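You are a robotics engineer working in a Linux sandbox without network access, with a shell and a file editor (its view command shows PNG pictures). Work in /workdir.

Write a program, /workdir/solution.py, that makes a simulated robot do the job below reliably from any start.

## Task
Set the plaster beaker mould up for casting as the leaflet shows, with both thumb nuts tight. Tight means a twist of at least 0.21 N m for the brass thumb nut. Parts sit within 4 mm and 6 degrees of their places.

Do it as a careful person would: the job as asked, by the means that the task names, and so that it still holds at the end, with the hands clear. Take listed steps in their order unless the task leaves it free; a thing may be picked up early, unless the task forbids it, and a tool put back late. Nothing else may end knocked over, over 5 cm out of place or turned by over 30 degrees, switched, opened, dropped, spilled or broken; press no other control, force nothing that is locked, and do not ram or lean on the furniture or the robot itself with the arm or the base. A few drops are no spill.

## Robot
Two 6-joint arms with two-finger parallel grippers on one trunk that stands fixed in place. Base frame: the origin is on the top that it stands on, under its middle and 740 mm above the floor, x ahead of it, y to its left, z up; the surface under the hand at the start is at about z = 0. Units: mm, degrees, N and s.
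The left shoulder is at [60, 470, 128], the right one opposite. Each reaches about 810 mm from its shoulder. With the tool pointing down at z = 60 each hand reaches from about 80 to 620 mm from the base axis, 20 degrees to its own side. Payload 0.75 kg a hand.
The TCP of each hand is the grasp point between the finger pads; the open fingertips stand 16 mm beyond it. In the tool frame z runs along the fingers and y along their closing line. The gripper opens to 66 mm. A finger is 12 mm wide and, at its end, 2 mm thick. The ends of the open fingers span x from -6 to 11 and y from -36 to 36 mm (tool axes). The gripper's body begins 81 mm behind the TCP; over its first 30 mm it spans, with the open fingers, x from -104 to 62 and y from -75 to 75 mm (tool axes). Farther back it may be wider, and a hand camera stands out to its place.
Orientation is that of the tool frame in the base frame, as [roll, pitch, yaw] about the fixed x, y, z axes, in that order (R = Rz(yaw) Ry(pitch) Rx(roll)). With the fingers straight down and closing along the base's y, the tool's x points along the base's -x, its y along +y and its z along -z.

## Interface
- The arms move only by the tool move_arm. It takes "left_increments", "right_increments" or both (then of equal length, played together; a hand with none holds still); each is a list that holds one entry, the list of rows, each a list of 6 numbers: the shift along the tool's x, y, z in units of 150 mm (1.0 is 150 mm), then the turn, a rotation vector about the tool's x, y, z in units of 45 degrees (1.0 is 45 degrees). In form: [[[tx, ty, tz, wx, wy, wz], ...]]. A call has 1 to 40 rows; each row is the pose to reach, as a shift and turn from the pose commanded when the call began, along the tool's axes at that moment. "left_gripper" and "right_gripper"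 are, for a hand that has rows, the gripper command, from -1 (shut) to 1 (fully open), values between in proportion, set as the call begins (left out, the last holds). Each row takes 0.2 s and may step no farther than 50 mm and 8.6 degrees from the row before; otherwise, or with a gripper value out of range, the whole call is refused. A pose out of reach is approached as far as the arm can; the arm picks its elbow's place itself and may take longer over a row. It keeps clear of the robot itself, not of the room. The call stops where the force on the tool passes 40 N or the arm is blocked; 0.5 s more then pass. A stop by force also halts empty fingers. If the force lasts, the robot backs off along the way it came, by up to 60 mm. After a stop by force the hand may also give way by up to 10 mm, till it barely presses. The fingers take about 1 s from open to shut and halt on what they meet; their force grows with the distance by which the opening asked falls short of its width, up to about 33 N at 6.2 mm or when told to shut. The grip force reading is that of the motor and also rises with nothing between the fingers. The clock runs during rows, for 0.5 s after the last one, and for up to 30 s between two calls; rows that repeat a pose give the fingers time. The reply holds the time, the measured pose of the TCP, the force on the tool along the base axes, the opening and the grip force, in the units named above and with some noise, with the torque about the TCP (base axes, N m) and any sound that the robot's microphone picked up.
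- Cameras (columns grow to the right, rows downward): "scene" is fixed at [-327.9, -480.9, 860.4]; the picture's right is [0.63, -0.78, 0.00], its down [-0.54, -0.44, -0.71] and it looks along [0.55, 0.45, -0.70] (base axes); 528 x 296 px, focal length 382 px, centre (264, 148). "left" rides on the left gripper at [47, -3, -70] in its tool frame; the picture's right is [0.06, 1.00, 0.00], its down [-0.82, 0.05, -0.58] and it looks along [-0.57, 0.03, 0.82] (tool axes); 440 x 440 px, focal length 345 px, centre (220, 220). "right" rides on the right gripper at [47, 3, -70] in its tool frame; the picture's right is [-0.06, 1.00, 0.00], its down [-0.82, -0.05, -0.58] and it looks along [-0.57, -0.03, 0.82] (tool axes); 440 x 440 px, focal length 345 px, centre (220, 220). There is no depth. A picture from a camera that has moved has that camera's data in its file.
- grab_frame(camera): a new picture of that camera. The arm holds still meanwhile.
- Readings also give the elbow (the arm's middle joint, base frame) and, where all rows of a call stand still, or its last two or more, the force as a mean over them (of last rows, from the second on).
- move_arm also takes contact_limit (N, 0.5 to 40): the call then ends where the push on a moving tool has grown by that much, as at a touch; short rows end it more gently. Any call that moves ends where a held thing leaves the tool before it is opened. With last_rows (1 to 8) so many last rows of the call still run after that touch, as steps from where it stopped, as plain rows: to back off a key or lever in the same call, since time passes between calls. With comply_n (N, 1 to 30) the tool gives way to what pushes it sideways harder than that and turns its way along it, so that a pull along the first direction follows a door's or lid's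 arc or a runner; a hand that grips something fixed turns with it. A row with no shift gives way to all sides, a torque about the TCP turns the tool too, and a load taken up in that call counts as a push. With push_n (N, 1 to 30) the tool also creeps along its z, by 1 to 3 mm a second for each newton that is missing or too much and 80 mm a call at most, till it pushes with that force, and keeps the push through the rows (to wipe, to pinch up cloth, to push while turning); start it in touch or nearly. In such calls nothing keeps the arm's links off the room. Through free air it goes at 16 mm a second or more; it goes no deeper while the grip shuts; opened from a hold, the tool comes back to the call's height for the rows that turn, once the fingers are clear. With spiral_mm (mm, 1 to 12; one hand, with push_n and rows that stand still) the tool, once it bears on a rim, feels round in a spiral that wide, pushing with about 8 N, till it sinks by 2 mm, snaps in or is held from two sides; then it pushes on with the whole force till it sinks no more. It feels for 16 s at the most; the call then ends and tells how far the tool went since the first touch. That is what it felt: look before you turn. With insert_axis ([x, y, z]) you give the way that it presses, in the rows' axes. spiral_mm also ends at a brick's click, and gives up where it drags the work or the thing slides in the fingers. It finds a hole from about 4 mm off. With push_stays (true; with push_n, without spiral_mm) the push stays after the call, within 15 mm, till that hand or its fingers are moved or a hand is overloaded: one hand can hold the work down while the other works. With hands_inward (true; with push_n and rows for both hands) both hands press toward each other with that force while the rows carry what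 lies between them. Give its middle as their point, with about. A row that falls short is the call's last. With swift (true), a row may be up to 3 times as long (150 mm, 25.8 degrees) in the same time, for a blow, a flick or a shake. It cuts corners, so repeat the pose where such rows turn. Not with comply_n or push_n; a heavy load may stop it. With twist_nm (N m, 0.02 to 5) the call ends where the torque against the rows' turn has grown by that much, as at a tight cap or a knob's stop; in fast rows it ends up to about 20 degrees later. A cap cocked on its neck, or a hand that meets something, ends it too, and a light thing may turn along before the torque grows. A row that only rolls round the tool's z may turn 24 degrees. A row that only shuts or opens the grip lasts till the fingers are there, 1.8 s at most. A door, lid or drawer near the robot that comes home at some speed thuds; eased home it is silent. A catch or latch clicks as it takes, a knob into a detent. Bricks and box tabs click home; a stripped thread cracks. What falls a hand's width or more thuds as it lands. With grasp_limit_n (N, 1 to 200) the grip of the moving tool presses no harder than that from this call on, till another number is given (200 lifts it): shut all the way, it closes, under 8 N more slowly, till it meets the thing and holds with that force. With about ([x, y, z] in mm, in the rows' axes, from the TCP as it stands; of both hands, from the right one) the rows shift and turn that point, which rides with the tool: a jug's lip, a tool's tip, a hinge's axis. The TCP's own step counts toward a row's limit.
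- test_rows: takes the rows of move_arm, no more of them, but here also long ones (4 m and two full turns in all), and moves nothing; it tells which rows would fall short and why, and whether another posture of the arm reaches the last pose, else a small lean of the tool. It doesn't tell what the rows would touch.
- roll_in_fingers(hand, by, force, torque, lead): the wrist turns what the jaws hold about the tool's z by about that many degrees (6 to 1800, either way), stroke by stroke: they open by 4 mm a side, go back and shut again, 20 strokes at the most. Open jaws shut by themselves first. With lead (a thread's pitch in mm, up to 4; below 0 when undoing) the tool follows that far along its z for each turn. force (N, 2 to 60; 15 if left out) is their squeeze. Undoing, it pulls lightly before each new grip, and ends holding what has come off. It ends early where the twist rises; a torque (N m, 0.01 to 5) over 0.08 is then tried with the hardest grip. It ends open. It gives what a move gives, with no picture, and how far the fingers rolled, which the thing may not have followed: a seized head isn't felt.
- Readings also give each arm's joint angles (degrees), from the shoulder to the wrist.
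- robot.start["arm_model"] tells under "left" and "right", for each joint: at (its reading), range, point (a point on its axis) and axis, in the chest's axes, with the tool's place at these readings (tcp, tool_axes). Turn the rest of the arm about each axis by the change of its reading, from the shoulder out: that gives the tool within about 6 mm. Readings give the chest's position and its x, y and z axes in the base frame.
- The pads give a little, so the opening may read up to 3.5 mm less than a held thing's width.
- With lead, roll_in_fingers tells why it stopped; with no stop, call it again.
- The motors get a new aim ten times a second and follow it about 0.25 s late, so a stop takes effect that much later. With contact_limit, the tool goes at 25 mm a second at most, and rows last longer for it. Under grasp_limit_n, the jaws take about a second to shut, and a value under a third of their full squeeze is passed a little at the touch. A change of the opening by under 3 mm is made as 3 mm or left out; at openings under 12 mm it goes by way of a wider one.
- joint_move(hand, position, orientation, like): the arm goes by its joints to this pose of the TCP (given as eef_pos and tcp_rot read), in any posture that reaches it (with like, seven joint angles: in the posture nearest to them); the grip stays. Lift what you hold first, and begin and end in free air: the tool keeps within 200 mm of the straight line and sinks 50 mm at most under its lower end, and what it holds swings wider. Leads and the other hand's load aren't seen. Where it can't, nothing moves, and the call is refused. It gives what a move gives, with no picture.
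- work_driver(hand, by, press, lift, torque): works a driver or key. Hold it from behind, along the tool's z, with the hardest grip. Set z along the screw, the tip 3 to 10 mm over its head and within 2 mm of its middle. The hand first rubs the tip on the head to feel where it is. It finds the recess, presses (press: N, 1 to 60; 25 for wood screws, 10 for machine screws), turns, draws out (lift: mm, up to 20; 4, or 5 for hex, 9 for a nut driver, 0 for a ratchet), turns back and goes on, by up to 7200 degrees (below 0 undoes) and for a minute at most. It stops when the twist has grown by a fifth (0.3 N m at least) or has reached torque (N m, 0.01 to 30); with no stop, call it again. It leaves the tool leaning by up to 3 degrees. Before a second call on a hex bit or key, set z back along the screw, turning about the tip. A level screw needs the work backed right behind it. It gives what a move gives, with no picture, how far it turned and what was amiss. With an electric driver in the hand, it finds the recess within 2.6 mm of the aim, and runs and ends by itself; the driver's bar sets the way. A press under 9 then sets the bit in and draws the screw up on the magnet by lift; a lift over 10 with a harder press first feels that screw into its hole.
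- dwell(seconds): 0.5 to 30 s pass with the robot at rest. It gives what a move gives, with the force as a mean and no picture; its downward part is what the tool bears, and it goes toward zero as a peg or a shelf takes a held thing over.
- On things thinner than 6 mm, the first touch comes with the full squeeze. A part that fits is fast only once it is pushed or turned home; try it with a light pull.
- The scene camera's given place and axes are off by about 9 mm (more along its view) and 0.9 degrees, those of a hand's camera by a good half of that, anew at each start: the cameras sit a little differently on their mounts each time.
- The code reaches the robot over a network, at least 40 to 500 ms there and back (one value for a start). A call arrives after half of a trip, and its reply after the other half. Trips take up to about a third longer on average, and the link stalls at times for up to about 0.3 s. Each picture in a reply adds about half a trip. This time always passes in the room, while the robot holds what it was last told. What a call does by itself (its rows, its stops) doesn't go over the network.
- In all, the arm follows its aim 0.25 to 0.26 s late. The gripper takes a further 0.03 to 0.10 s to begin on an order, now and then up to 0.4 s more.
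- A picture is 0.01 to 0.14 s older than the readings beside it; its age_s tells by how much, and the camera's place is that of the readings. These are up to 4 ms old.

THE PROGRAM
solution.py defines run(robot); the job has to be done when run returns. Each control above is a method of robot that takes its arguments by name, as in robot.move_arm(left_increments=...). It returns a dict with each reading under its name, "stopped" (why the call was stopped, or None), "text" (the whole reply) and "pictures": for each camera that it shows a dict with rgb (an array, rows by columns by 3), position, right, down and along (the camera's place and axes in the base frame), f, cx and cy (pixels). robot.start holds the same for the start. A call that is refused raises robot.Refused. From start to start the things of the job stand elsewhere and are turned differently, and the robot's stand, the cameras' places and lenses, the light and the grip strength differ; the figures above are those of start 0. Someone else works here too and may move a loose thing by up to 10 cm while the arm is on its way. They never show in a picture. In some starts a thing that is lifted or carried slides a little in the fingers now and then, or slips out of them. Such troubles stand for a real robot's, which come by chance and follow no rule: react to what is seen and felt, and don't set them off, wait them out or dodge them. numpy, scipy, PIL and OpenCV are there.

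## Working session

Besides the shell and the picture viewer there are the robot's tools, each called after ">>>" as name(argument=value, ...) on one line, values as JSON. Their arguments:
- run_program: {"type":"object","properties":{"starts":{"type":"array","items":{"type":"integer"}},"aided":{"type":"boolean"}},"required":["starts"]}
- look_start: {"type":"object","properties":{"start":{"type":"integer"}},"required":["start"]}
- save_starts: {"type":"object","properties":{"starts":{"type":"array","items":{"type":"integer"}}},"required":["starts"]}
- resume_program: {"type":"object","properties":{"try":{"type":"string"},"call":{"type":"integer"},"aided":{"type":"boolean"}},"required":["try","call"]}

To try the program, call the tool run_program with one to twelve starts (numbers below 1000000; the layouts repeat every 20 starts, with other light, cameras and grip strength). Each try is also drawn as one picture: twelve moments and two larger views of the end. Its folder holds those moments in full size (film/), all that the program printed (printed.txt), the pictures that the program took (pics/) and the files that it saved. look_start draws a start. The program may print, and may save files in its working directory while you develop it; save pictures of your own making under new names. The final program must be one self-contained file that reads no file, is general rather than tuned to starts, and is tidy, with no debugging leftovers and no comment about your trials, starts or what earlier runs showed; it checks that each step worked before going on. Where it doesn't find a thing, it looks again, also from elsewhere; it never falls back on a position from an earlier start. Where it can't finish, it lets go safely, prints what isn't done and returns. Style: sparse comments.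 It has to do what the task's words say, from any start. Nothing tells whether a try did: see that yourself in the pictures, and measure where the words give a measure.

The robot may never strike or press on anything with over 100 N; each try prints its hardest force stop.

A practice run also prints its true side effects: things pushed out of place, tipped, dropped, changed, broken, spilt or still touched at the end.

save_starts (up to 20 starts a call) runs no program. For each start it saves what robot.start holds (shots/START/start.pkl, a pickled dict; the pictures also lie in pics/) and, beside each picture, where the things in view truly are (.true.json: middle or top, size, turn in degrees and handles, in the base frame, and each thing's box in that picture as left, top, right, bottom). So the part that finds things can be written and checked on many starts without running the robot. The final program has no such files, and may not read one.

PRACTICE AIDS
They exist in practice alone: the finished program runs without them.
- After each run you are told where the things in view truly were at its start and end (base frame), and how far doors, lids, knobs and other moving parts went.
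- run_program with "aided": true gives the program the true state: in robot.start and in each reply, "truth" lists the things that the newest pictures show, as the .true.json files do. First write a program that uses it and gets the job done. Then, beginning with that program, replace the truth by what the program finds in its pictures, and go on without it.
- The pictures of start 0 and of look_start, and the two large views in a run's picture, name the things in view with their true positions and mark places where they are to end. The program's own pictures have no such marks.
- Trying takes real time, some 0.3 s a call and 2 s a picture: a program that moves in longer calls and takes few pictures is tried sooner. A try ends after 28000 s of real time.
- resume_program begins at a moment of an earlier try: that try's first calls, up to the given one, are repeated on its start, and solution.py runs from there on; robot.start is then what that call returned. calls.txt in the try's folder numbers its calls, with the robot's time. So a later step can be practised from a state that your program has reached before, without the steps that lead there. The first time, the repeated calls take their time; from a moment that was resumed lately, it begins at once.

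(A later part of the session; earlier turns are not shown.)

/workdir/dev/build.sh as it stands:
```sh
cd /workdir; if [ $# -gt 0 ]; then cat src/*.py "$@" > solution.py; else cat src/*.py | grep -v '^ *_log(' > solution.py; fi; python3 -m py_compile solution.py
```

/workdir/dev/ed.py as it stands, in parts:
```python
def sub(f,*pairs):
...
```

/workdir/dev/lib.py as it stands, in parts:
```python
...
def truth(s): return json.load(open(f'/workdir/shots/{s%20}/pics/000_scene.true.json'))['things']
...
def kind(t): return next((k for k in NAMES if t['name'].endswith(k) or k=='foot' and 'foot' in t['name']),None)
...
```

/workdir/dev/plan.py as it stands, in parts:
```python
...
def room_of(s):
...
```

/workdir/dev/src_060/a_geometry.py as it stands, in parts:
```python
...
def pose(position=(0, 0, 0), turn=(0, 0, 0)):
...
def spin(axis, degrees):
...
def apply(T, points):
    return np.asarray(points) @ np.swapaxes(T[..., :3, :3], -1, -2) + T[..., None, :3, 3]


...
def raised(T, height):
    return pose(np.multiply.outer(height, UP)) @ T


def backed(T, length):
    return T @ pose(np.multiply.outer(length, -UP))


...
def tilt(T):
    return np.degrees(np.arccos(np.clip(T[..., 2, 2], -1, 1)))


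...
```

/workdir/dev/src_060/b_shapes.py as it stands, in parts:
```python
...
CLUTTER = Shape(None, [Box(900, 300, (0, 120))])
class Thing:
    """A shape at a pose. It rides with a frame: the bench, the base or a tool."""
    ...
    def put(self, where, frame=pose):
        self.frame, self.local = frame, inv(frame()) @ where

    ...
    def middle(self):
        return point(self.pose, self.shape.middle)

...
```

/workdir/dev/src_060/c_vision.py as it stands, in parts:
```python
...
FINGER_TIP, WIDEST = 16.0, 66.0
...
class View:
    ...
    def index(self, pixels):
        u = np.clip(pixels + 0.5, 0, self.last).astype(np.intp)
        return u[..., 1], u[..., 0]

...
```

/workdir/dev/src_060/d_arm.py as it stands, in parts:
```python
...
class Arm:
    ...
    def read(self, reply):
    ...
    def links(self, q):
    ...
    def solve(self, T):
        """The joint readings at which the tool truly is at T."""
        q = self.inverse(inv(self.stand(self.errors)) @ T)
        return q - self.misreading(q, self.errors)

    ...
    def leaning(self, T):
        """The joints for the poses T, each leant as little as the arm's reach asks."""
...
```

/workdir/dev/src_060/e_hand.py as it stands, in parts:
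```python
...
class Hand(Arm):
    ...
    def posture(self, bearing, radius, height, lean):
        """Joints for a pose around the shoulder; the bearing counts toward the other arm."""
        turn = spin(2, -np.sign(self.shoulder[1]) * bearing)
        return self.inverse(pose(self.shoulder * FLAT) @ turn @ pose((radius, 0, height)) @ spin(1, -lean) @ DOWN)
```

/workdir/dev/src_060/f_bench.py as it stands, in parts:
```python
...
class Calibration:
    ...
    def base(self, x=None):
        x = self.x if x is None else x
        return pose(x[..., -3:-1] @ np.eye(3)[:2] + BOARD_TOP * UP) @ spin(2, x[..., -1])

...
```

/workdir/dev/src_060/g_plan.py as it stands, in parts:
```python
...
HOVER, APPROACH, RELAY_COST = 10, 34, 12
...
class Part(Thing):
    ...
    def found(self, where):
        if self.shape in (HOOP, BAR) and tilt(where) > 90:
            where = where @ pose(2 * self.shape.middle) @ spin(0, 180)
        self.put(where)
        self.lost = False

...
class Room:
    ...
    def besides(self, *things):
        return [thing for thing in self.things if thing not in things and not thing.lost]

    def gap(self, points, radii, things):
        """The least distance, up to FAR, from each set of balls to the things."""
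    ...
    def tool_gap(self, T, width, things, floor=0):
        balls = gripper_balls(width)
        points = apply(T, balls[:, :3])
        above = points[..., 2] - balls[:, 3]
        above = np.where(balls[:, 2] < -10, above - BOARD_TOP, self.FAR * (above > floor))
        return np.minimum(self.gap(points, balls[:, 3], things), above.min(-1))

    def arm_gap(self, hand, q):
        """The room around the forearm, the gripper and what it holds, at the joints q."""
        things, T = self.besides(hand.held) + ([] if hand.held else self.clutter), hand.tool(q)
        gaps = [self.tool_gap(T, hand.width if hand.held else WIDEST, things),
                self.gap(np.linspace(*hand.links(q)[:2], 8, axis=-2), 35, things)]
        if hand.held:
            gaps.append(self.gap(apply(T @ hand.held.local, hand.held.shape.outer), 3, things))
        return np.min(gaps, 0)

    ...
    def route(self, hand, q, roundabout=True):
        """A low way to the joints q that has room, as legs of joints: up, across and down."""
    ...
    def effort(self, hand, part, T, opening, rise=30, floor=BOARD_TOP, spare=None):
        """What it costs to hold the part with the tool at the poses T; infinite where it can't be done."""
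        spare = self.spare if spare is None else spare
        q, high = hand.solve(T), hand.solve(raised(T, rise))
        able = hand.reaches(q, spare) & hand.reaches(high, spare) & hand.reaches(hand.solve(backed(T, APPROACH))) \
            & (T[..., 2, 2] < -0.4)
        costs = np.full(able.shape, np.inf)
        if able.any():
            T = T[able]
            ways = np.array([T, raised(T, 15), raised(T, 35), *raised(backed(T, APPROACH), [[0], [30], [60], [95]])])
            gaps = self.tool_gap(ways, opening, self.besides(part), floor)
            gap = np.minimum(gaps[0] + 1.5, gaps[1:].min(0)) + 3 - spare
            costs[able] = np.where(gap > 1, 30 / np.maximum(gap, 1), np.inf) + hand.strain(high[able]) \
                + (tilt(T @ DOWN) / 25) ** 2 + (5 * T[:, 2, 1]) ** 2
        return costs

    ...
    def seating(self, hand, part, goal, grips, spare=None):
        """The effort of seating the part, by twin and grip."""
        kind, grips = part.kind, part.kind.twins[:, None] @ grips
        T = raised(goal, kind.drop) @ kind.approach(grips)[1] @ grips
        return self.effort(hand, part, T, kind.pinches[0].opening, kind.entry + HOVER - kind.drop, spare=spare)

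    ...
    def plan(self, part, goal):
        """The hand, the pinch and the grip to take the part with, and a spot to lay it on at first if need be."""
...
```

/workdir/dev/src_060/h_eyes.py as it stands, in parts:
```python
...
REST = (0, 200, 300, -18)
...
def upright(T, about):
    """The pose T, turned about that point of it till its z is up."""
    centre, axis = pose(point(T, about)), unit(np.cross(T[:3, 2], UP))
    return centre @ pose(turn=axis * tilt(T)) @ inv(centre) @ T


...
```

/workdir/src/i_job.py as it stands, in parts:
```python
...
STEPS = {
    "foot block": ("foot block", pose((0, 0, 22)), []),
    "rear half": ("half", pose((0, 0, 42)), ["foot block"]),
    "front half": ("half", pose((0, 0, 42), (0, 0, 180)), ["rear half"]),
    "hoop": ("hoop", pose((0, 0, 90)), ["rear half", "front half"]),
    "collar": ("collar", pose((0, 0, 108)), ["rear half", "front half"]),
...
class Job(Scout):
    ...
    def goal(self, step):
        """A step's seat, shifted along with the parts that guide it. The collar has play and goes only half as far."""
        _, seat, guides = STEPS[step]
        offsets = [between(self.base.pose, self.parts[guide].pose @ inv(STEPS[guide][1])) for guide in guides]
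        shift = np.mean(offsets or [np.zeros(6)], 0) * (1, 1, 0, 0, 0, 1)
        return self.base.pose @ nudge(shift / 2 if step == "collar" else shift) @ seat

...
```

```bash
cd /workdir && cat dev/rests.py; echo ----; cat dev/plan.py; echo ----; cat dev/ed.py; nproc; free -g | head -2; sed -n 120,202p src/b_shapes.py
```

```text
# plan feasibility for each part in each resting pose, over headings, at two places
exec(open('/workdir/dev/lib.py').read())
def trace(run):return pickle.load(open(f'/workdir/runs/{run}/trace.pkl','rb'))
J=job('041_start135',353);J.spare=2
for st in sys.argv[1:]:
    p=J.parts[st];old=p.pose
    for turn in [(90,0,0),(180,0,0),(-90,0,0),(0,90,0)][:4 if len(p.kind.turns)>1 else 2]:
        o=[]
        for place in [(360,320),(400,-200)]:
            keep=J.things;J.things=[t for t in keep if t is p or not isinstance(t,Part) and t.shape is not RING or norm(t.middle[:2]-place)>130]
            for a in range(0,360,90):
                T=spin(2,a+20)@pose(turn=turn);P=apply(T,p.shape.outer);p.found(pose((*(place-P.mean(0)[:2]),12-P[:,2].min()))@T)
                try:h,pinch,g,spot=J.plan(p,J.base.pose@STEPS[st][1]);o.append('p%d>%s'%(p.kind.pinches.index(pinch),'seat' if spot is None else round(tilt(spot))))
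                except Trouble:o.append('NONE')
            J.things=keep
        print(st,turn,*o,flush=True)
    p.put(old)
----
exec(open('/workdir/dev/lib.py').read())
NM={'foot':'foot block','slip funnel':'funnel'}
class Rb: pass
def room_of(s):
    r=Rb();r.start=pickle.load(open(f'/workdir/shots/{s}/start.pkl','rb'));H=[Hand(r,h) for h in('left','right')]
    R=Job(H);tr=truth(s);bd=[t for t in tr if 'board' in t['name']][0]['centre'];R.things=[R.base]+list(R.parts.values())
    for t in tr:
        c=np.array(t['centre']);k=kind(t)
        if 'clamp base' in t['name']: R.calibration.x[-3:]=*c[:2],t['yaw'];R.level+=list(apply(R.base.pose,PLATE.inner)[:,:2])
        elif 'leaflet' in t['name']: R.things.append(Thing(LEAFLET,pose(c-(96,0,133))@spin(1,27)))
        elif k:
            d=c[:2]-bd[:2];o=abs(d)-(160,370);i=o.argmax();out=np.zeros(3);out[i]=np.sign(d[i])
            T=pose(c,np.cross(UP,out)*t['tilt'])@spin(2,t['yaw'])@pose(-NAMES[k].middle)
            if k=='ring':R.things.append(Thing(RING,T))
            else: next(p for p in R.parts.values() if p.lost and p.name==NM.get(k,k)).found(T)
            if t['tilt']<3 and T[2,3]>8:R.level.append(c[:2])
    return R
def px(p):return tuple(np.int32([(500-p[1])*.45,(620-p[0])*.45]))
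if __name__=='__main__':
  I=[]
  for s in range(20):
    R=room_of(s);o=[];t0=time.time();tr=0;im=np.full((280,450,3),255,np.uint8)
    for t in R.besides():
        for p in apply(t.pose,t.shape.creases[:,:3]):cv2.circle(im,px(p),0,(0,0,0))
    for st,p in R.parts.items():
        txt='';g=R.goal(st)
        try:
            for _ in range(4*(not p.lost)):
                h,pi,G,spot=R.plan(p,g);txt+='%s%d'%(h.side[0].upper(),round(tilt(G@DOWN)))
                if spot is None:
                    h.joints=h.solve(raised(p.pose@G,26));h.held=p;h.width=pi.width;p.put(raised(p.pose,26),h.tool)
                    c=R.seating(h,p,g,G)[:,0];t1=time.time();legs=R.route(h,h.leaning(raised(g@p.kind.twins[c.argmin()]@G,p.kind.entry+22)));tr=max(tr,time.time()-t1)
                    Q=np.vstack([l for l in legs if len(l)]);P=(h.tool(Q)@p.local)[:,:3,3]
                    if not h.reaches(Q,-3).all() or abs(np.diff(Q,axis=0)).max()>40:txt+='BAD'
                    for a,b in zip(P,P[1:]):cv2.line(im,px(a),px(b),(0,170,0) if b[2]<50 else (0,140,255) if b[2]<100 else (0,0,255),1,cv2.LINE_AA)
                    break
                txt+='(%d)'%tilt(spot);p.put(spot)
        except Trouble as e: txt+='FAIL'+str(e)[:12]
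        for h in R.hands:h.held=None
        p.found(g)
        if p.shape is NUT:
            try:h,G,sw=R.plan_strokes(p);txt+='/%s%d:%d'%(h.side[0],round(tilt(G@DOWN)),sw)
            except Trouble:txt+='/FAIL'
        o.append(p.name[:3]+' '+txt)
    print(s,' '.join(o),'%ds %.1f'%(time.time()-t0,tr),flush=True);I.append(im)
  mont(I[:9],3)
----
def sub(f,*pairs):
    f='/workdir/src/'+[n for n in __import__('os').listdir('/workdir/src') if n.startswith(f+'_')][0] if len(f)==1 else f
    s=open(f).read()
    for a,b in zip(pairs[::2],pairs[1::2]):
        if isinstance(a,tuple):
            i=s.index(a[0]);j=s.index(a[1],i+1) if a[1] else len(s);s=s[:i]+b+s[j:];continue
        assert s.count(a)==1,(f,a,s.count(a));s=s.replace(a,b)
    open(f,'w').write(s)
2
               total        used        free      shared  buff/cache   available
Mem:               3           0           3           0           0           3
                a = np.where((c < a + 1e-6) & (a < d), d, a)
            depth = np.minimum(depth, np.where(a < b - 1e-6, a, np.inf))
        return depth

    def hides(self, p, eye, inset=0.3):
        return self.depth(p, unit(eye - p), inset) < norm(eye - p, axis=1)

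    def edges(self, eye):
        edges = np.vstack([self.creases] + [e for s in self.solids for e in s.outline(eye)])
        return edges[~self.hides(edges[:, :3], eye)]


class Vessel(Shape):
    """A round shape with inner rims, as (radius, z) from its mouth down. Each shows through those above it."""

    def __init__(self, colour, solids, rims):
        super().__init__(colour, solids)
        self.rims = rims

    def edges(self, eye):
        inside = np.zeros((0, 6))
        for radius, z in self.rims[::-1] if eye[2] > self.hi[2] else []:
            p = inside[:, :3]
            crossing = p + (eye - p) * (z - p[:, 2:]) / (eye[2] - p[:, 2:])
            inside = np.vstack([inside[norm(crossing[:, :2], axis=1) < radius], circle(radius, z)])
        return np.vstack([super().edges(eye), inside])


BOARD_TOP, STUD_X, STUD_TOP = 12.0, 88.0, 178.0
SIDES = (-1, 1)

PLATE = Shape("blue", [Box(109.9, 69.9, (0, 19.9))]
              + [Box(39.5, (46.1 * s, 51 * s), (22, 27.6)) for s in SIDES]
              + [Box((56.2 * s, 61.2 * s), 29.5, (22, 27.6)) for s in SIDES])
BASE = Shape("blue", PLATE.solids + [Round(7.9, (22, 145), STUD_X * s) for s in SIDES]
             + [Round(3.9, (145, STUD_TOP - 0.8), STUD_X * s) for s in SIDES])
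BASE.inner = PLATE.inner
FOOT = Shape("white", [Box(54, 44.1, (0, 20)), Round(25, (20, 33.3), top=22)])
HALF = Shape("white", [Box(54, (0.4, 43.8), (0, 48.3)), Box(49.3, (0.4, 39), (48.3, 75))],
             [Round(26, (0, 75))], [line((26 * s, 0.4, 0), (26 * s, 0.4, 75)) for s in SIDES])
HOOP = Shape("red", [Box(55.8, 45.7, (0.2, 17.8))], [Box(50.2, 40.2, (0.2, 17.8))])
COLLAR = Shape("pink", [Round(21.8, (0, 10), top=24.5), Round(35, (10, 32))], [Round(16, (0, 32))])
BAR = Shape("wood", [Box(105, 22, (0, 12))],
            [Round(12.3, (0, 12))] + [Round(4.7, (0, 12), STUD_X * s) for s in SIDES])
NUT = Shape("brass", [Round(9, (0, 6)), Round(14.6, (6, 17))], [Round(4, (0, 17))])
RING = Shape("wood", [Round(24, (0, 24))], [Round(13.3, (0, 24))])
FUNNEL = Vessel("green",
                [Round(11, (0, 20)), Round(15.5, (20, 24)), Round(15.5, (24, 42), top=28), Round(28, (42, 54))],
                [(26, 54), (8.5, 21), (8.5, 0)])
LEAFLET = Shape("white", [Box((0, 3), 210, (0, 297))])
LEAFLET.inner, LEAFLET.around = (
    np.vstack([line((x, -y, z), (x, y, z), 16)] + [line((0, y * s, 20), (0, y * s, 200), 16) for s in SIDES])[:, :3]
    for x, y, z in ((0, 203, 16), (-14, 220, 3)))
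TRUNK = Shape(None, [Round(64, (0, 140)), Round(48, (0, 900))])
COLUMN = Shape(None, [Round(84, (0, 170))])
CLUTTER = Shape(None, [Box(900, 300, (0, 120))])


class Thing:
    """A shape at a pose. It rides with a frame: the bench, the base or a tool."""

    lost = False

    def __init__(self, shape, where, frame=pose):
        self.shape = shape
        self.put(where, frame)

    def put(self, where, frame=pose):
        self.frame, self.local = frame, inv(frame()) @ where

    @property
    def pose(self):
        return self.frame() @ self.local

    @property
    def middle(self):
        return point(self.pose, self.shape.middle)

    @property
    def bottom(self):
        return apply(self.pose, self.shape.outer)[:, 2].min()
```

```bash
cd /workdir && python3 - <<'E'
exec(open('/workdir/dev/ed.py').read())
sub('g','''    def arm_gap(self, hand, q):''','''    def forearm_gap(self, hand, q, things):
        return self.gap(np.linspace(*hand.links(q)[:2], 8, axis=-2), 35, things)

    def arm_gap(self, hand, q):''',
'''        gaps = [self.tool_gap(T, hand.width if hand.held else WIDEST, things),
                self.gap(np.linspace(*hand.links(q)[:2], 8, axis=-2), 35, things)]
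''','''        gaps = [self.tool_gap(T, hand.width if hand.held else WIDEST, things), self.forearm_gap(hand, q, things)]
''',
'''            gaps = self.tool_gap(ways, opening, self.besides(part), floor)
''','''            gaps = np.minimum(self.tool_gap(ways, opening, self.besides(part), floor),
                              self.forearm_gap(hand, hand.solve(ways), self.besides(part)))
''')
E
cat > dev/monte.py <<'E'
# kinematic dry run of plan+route chains for parts dropped at random: monte.py SEED N [step]
__name__='x';exec(open('/workdir/dev/plan.py').read())
def _log(*a,**k):pass
REST_OF={'foot block':[(0,0,0)]*3+[(180,0,0)],'half':[(0,0,0),(90,0,0),(-90,0,0),(90,0,0),(-90,0,0),(0,90,0),(180,0,0)],'hoop':[(0,0,0)]*4+[(90,0,0)],'collar':[(0,0,0),(180,0,0),(90,0,0),(37,0,0)],'bar':[(0,0,0)]*4+[(90,0,0)],'nut':[(0,0,0),(180,0,0),(47,0,0),(90,0,0)],'funnel':[(0,0,0),(180,0,0),(68,0,0),(68,0,0),(90,0,0)]}
def case(seed,only=None):
    g=np.random.default_rng(seed);s=int(g.integers(20));R=room_of(s);S=list(STEPS);k=int(g.integers(9))
    if only is not None:k=only
    st=S[k];p=R.parts[st]
    ends=np.min(R.level,0)[1]-CLUTTER.hi[1]-110,np.max(R.level,0)[1]+CLUTTER.hi[1]+110;R.clutter=[Thing(CLUTTER,pose((0,y,0))) for y in ends]
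    if p.lost:return
    for e in S[:k]:R.parts[e].found(R.goal(e))
    bd=np.array([t for t in truth(s) if 'board' in t['name']][0]['centre'][:2])
    turn=REST_OF[p.name][g.integers(len(REST_OF[p.name]))];a=p.middle[:2];b=R.base.pose[:2,3]
    for _ in range(100):
        place=a+(b-a)*max(0,g.uniform(-.5,1))+g.normal(0,45,2)
        T=spin(2,g.uniform(0,360))@pose(turn=turn);P=apply(T,p.shape.outer);z=12*(abs(place-bd)<(160,370)).all()
        T=pose((*(place-P.mean(0)[:2]),z-P[:,2].min()))@T
        if z==0 and (abs(apply(T,p.shape.outer)[:,:2]-bd)<(160,370)).all(1).any():T=raised(T,8)
        if R.gap(apply(T,np.vstack([p.shape.outer,p.shape.inner])),0,R.besides(p))>2:break
    else:return
    p.found(T);R.spare=2;return R,s,st,p,turn,place
def chain(R,st,p):
    txt=''
    for n in range(7):
        for h in R.hands:h.held=None;h.joints=h.posture(*REST);h.width=66
        try:
            g=R.goal(st)
            for R.spare in (2,1,0):
                try:h,pi,G,spot=R.plan(p,g);break
                except Trouble:
                    if R.spare==0:raise
            txt+=' %s%d'%(h.side[0].upper(),p.kind.pinches.index(pi))
            for z in (56,0):q=h.leaning(raised(backed(p.pose@G,APPROACH),z));R.route(h,q);h.joints=q
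            txt+='>'
            h.joints=h.solve(raised(p.pose@G,26));h.held=p;h.width=pi.width;p.put(raised(p.pose,26),h.tool)
            if spot is None:
                c=R.seating(h,p,g,G)[:,0];R.route(h,h.leaning(raised(g@p.kind.twins[c.argmin()]@G,p.kind.entry+22)));return 'ok%d'%n,txt
            q=h.leaning(raised(spot@G,22));R.route(h,q);t=tilt(spot);txt+='%d'%t
            lim={'half':32,'funnel':8,'foot block':20}.get(p.name,59)
            if 0<t<=lim:
                spot=upright(spot,(0,0,0));spot=raised(spot,12-apply(spot,p.shape.outer)[:,2].min())
            p.put(spot)
        except (Trouble,ValueError) as e:return str(e)[:14],txt
    return 'loop',txt
if len(sys.argv)>2:
  C=Counter()
  for seed in range(int(sys.argv[1]),int(sys.argv[1])+int(sys.argv[2])):
    c=case(seed,int(sys.argv[3]) if len(sys.argv)>3 else None)
    if not c:continue
    R,s,st,p,turn,place=c;r,txt=chain(R,st,p);C[r]+=1
    print(r,'|',seed,s,p.name,turn,place.round(),txt,flush=True)
  print(C)
E
(python3 dev/monte.py 0 250 > /tmp/m0.txt 2>&1 &) ; timeout 550 python3 dev/monte.py 1000 250 > /tmp/m1.txt 2>&1; wc -l /tmp/m?.txt; cat /tmp/m0.txt /tmp/m1.txt | grep -v '^ok' | cut -c1-120
```

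```text
  230 /tmp/m0.txt
  243 /tmp/m1.txt
    3 /tmp/m2.txt
  476 total
no grip takes  | 85 14 foot block (180, 0, 0) [473. 223.] 
no grip takes  | 106 10 funnel (68, 0, 0) [643.  13.] 
no grip takes  | 113 5 foot block (180, 0, 0) [371. 475.] 
no grip takes  | 149 6 foot block (180, 0, 0) [428. 289.] 
no grip takes  | 162 10 foot block (180, 0, 0) [466. 374.] 
no grip takes  | 167 15 half (180, 0, 0) [398. 257.] 
no grip takes  | 188 8 foot block (180, 0, 0) [451. 320.] 
no grip takes  | 1005 8 foot block (180, 0, 0) [460. 377.] 
no grip takes  | 1044 5 foot block (180, 0, 0) [437. 422.] 
no grip takes  | 1089 3 foot block (180, 0, 0) [491. 292.] 
no grip takes  | 1094 14 nut (90, 0, 0) [ 470. -100.] 
no grip takes  | 1099 4 foot block (180, 0, 0) [462. 200.] 
no grip takes  | 1132 16 foot block (180, 0, 0) [392. 303.] 
no grip takes  | 1158 13 foot block (180, 0, 0) [436. 383.] 
```

```bash
cd /workdir && sleep 40; cat /tmp/m0.txt /tmp/m1.txt | cut -d'|' -f1 | sort | uniq -c; cat /tmp/m0.txt /tmp/m1.txt | grep '^ok[3-9]' | cut -c1-140; python3 /tmp/a.py | sed -n '18,19p'; python3 dev/plan.py | cut -c1-200
```

```text
      1 Counter({'ok0': 141, 'ok1': 86, 'ok2': 12, 'no grip takes ': 8, 'ok3': 3})
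     15 no grip takes  
    279 ok0 
    163 ok1 
     31 ok2 
      5 ok3 
ok3 | 146 17 nut (180, 0, 0) [ 360. -158.]  R1>102 R2>23 R0>0 L0>
ok3 | 159 17 nut (180, 0, 0) [ 375. -230.]  R1>102 R2>23 R0>0 L0>
ok3 | 196 5 nut (180, 0, 0) [296. -86.]  R1>102 R2>24 R0>0 L0>
ok3 | 1075 17 nut (180, 0, 0) [ 425. -200.]  R1>102 R2>23 R0>0 L0>
ok3 | 1090 5 nut (180, 0, 0) [ 374. -154.]  R1>102 R2>24 R0>0 L0>
0.5429980754852295 left 1 [286.72 133.22  55.26] 81.0
[[  0.69   0.7    0.16 206.64]
0 foo L0 hal L6 hal L0 hoo R0 col L0 bar R12 nut R6/r0:180 nut R0(0)L0/l0:180 fun R18 18s 0.3
1 foo L0 hal L6 hal L0 hoo R0 col L0 bar R6 nut R0/r0:180 nut R24/l12:120 fun R12 11s 0.3
2 foo L0 hal L6 hal L0 hoo R24 col L0 bar R24 nut L12/l0:180 nut R18/l0:180 fun L30 22s 0.3
3 foo L6 hal L0(0)R12 hal L6 hoo R0 col L12 bar R6 nut R0/r0:180 nut R24/r30:90 fun R6 11s 0.3
4 foo L0 hal L6 hal L12 hoo R12 col L0 bar R36 nut R36/l24:90 nut R12/l0:180 fun R30 19s 0.2
5 foo L0 hal L6 hal L0 hoo R0(0)L0 col L0 bar L18 nut L6/l0:180 nut R0(0)L0/l0:180 fun R0(0)L0 37s 0.3
6 foo L0 hal L6 hal L0 hoo R0 col L0 bar R12 nut R6/r0:180 nut R36/l0:180 fun R18 18s 0.3
7 foo L0 hal L6 hal L0 hoo R12 col L0 bar R0(0)L12 nut R18/l0:180 nut R36/l24:90 fun R30 12s 0.2
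8 foo L0 hal L6 hal L0 hoo R12 col L0 bar R12 nut L12/r0:180 nut R42/l0:180 fun R24 14s 0.3
9 foo L0 hal L6 hal L0 hoo R24 col R24 bar R24 nut L18/r18:90 nut R0(0)L6/l0:180 fun R36 45s 0.2
10 foo L0 hal L6 hal L0 hoo R18 col L0 bar R24 nut L30/l0:180 nut R12/l12:120 fun L30 10s 0.3
11 foo L0 hal L6 hal L0 hoo R0 col L0 bar R6(0)L6 nut R18/r18:90 nut R12/l0:180 fun R24 12s 0.3
12 foo L0 hal L6 hal L6 hoo R0 col L0 bar R0 nut L0/l0:180 nut R0/r0:180 fun R6 12s 0.2
13 foo L0 hal L6 hal L6 hoo R0 col L0 bar R12 nut R18/l24:90 nut R0/l0:180 fun R12 12s 0.4
14 foo L12 hal L24 hal L6 hoo R0 col L12 bar R6 nut R6/r0:180 nut R30/l6:180 fun R12 9s 0.3
15 foo L0 hal L6 hal L0 hoo R0(0)L0 col L24 bar R0(0)L0 nut R0(0)L0/l0:180 nut R0(0)L6/l6:120 fun R0(0)L0 61s 0.2
16 foo L0 hal L6 hal L6 hoo R6 col L0 bar R18 nut L24/l0:180 nut R6/l0:180 fun R18 11s 0.3
17 foo L0 hal L6 hal L0 hoo R6 col L0 bar R12 nut L24/r0:180 nut R0(0)L0/l0:180 fun R24 19s 0.2
18 foo L0 hal L6 hal  hoo R6 col L0 bar R12 nut L24/r0:180 nut R36/l0:180 fun L12 15s 0.2
19 foo L0 hal L6 hal L0 hoo R0 col L0 bar L30 nut R12/r18:90 nut R12/l0:180 fun R12 10s 0.2
```

```bash
cd /workdir && python3 dev/fresh.py 254 2 && python3 -c "import ast;ast.parse(open('solution.py').read())"
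```

```text
(no output)
```

>>> resume_program(try="060_start254", call=122)

```text
start 254: the program ran to its end; ended at 800 s after 239 calls; force stops 0; side effects: none; picture: runs/063_start254/film.png
truly, at the start (base frame, mm): mould clamp base middle [375.0, -25.0, 101.0], turned -90.0 degrees; plaster foot block middle [460.0, 265.0, 29.0], turned -90.0 degrees; plaster mould half middle [344.0, 354.0, 48.0], turned -93.0 degrees; plaster mould half middle [201.0, 286.0, 47.0], turned 147.0 degrees; mould hoop middle [440.0, -363.0, 21.0], turned 78.0 degrees; plaster pouring collar middle [359.0, 146.0, 28.0], turned -26.0 degrees; wooden clamp bar middle [210.0, -250.0, 17.0], turned 50.0 degrees; slip funnel middle [465.0, -200.0, 43.0], turned -90.0 degrees; brass thumb nut middle [506.0, -87.0, 21.0], turned 13.0 degrees; brass thumb nut middle [334.0, -324.0, 21.0], turned 72.0 degrees; mould board middle [375.0, -25.0, 6.0], turned -90.0 degrees; wooden funnel ring middle [465.0, -200.0, 24.0], turned -90.0 degrees; mould leaflet middle [640.0, 245.0, 133.0], turned -90.0 degrees
truly, at the end (base frame, mm): mould clamp base middle [375.0, -25.0, 101.0], turned -90.0 degrees; plaster foot block middle [375.0, -26.0, 51.0], turned -90.0 degrees; plaster mould half middle [397.0, -26.0, 92.0], turned -91.0 degrees; plaster mould half middle [353.0, -27.0, 92.0], turned 89.0 degrees; mould hoop middle [440.0, -363.0, 21.0], turned 78.0 degrees; plaster pouring collar middle [359.0, 146.0, 28.0], turned -26.0 degrees; wooden clamp bar middle [210.0, -250.0, 17.0], turned 50.0 degrees; slip funnel middle [465.0, -200.0, 43.0], turned -90.0 degrees; brass thumb nut middle [506.0, -87.0, 21.0], turned 13.0 degrees; brass thumb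 nut middle [334.0, -324.0, 21.0], turned 72.0 degrees; orange t-shirt middle [359.0, 521.0, 35.0], its own corners (two of the hem, then the upper outer ends) [[279.0, 526.0, 2.0], [356.0, 545.0, 2.0], [376.0, 421.0, 1.0], [299.0, 593.0, 3.0]], the middle of its top edge [452.0, 469.0, 2.0], 18% lying open; wooden funnel ring middle [465.0, -200.0, 24.0], turned -90.0 degrees
<76 found [185 243  32] 96><114 found [244 135  35] 90><147 found [267 134  45] 76><207 found [236 135  52] 0>fron@239 p4 l1 s1|The mould is set up.
```

View /workdir/runs/063_start254/film.png

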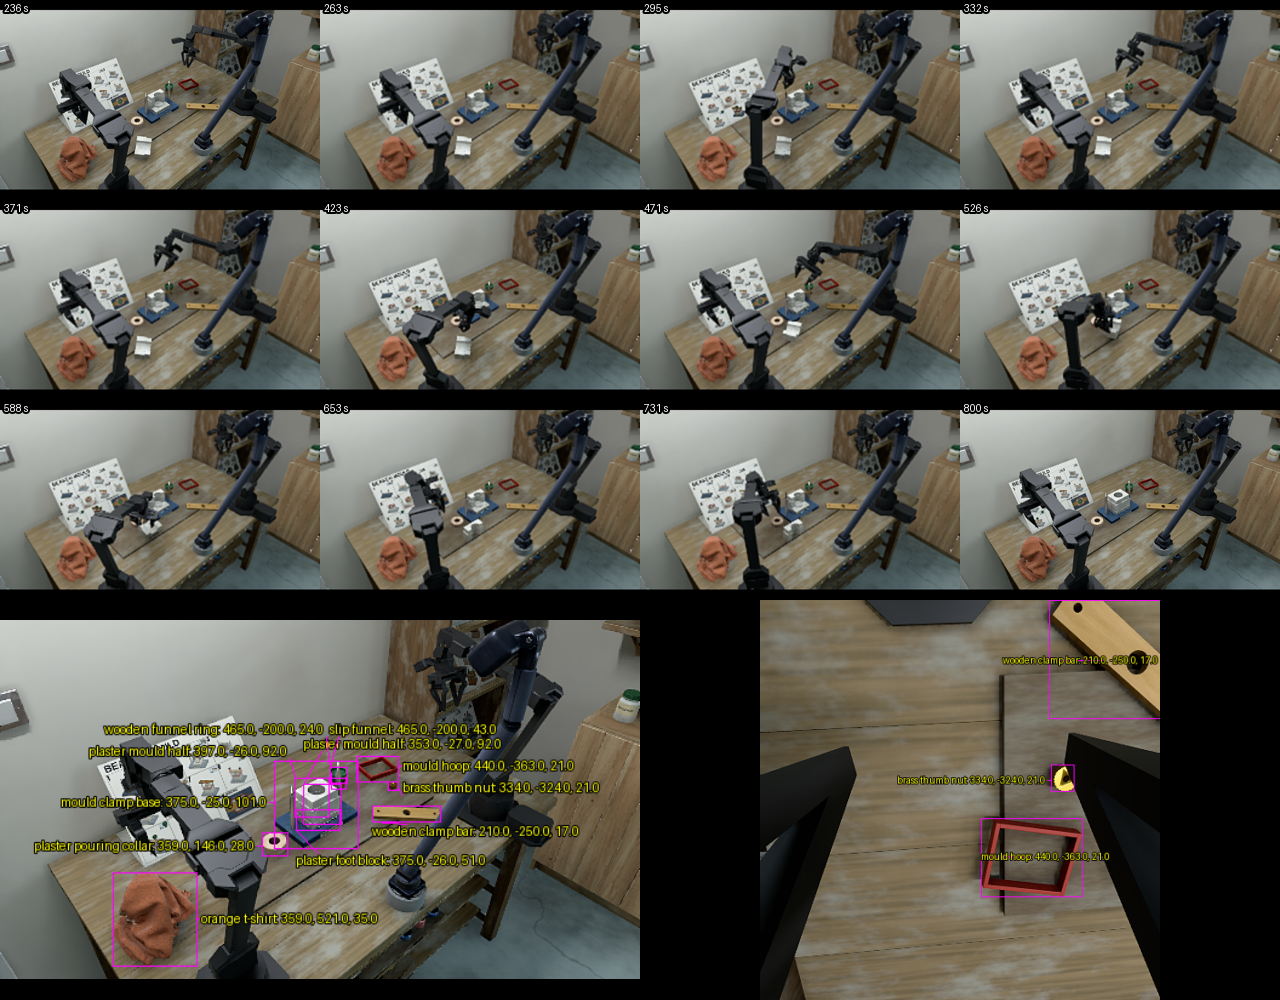

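```bash
cd /workdir && sh dev/build.sh && grep -v review runs/063_start254/log.txt | cut -c1-110; awk 'length>120' solution.py | wc -l; grep -n "_log\|_why\|_tb" solution.py | head
```

```text
76 hunt 0.74/3
76 found [185 243  32] 96
76 plan left lean 9 relay 81
86 held 0.92 0.5000176594886868 [ 1.   1.3  0.2 -0.1  0.1  0.3]
114 hunt 0.79/3
114 found [244 135  35] 90
114 plan left lean 17 relay 11
124 held 0.87 0.5 [ 1.1  0.2  0.3  0.3 -0.3 -0.2]
147 hunt 0.82/3
147 found [267 134  45] 76
147 plan left lean 3 relay 11
157 held 0.94 0.5 [ 0.6  0.3  0.4 -0.1 -0.1 -0.4]
207 hunt 0.77/3
207 found [236 135  52] 0
207 plan left lean 5 
217 held 0.92 1.5432184456356084 [-0.9  0.5  0.1  0.   0.3 -1.3]
220 held 0.94 0.5 [-0.2  0.3 -0.2  0.3  0.  -0.2]
232 held 0.92 0.5 [-0.2  0.2 -0.   0.2  0.  -0.2]
232 low [1.7 2. ] [-0.8 -0.   1.9 -1.1  0.1 -0.3]
238 saw 0.88 [ 1.2 -0.1] bulge 1.1
238 DONE front half
0
```

```bash
cd /workdir && sh dev/build.sh && cp solution.py dev/solution_064.py && rm -rf dev/src_064 && cp -r src dev/src_064 && python3 -c "import solution" && (python3 -m pyflakes solution.py 2>/dev/null | head); diff dev/solution_060.py solution.py
```

```text
1151a1152,1154
>     def forearm_gap(self, hand, q, things):
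>         return self.gap(np.linspace(*hand.links(q)[:2], 8, axis=-2), 35, things)
> 
1155,1156c1158
<         gaps = [self.tool_gap(T, hand.width if hand.held else WIDEST, things),
<                 self.gap(np.linspace(*hand.links(q)[:2], 8, axis=-2), 35, things)]
---
>         gaps = [self.tool_gap(T, hand.width if hand.held else WIDEST, things), self.forearm_gap(hand, q, things)]
1221c1223,1224
<             gaps = self.tool_gap(ways, opening, self.besides(part), floor)
---
>             gaps = np.minimum(self.tool_gap(ways, opening, self.besides(part), floor),
>                               self.forearm_gap(hand, hand.solve(ways), self.besides(part)))
```

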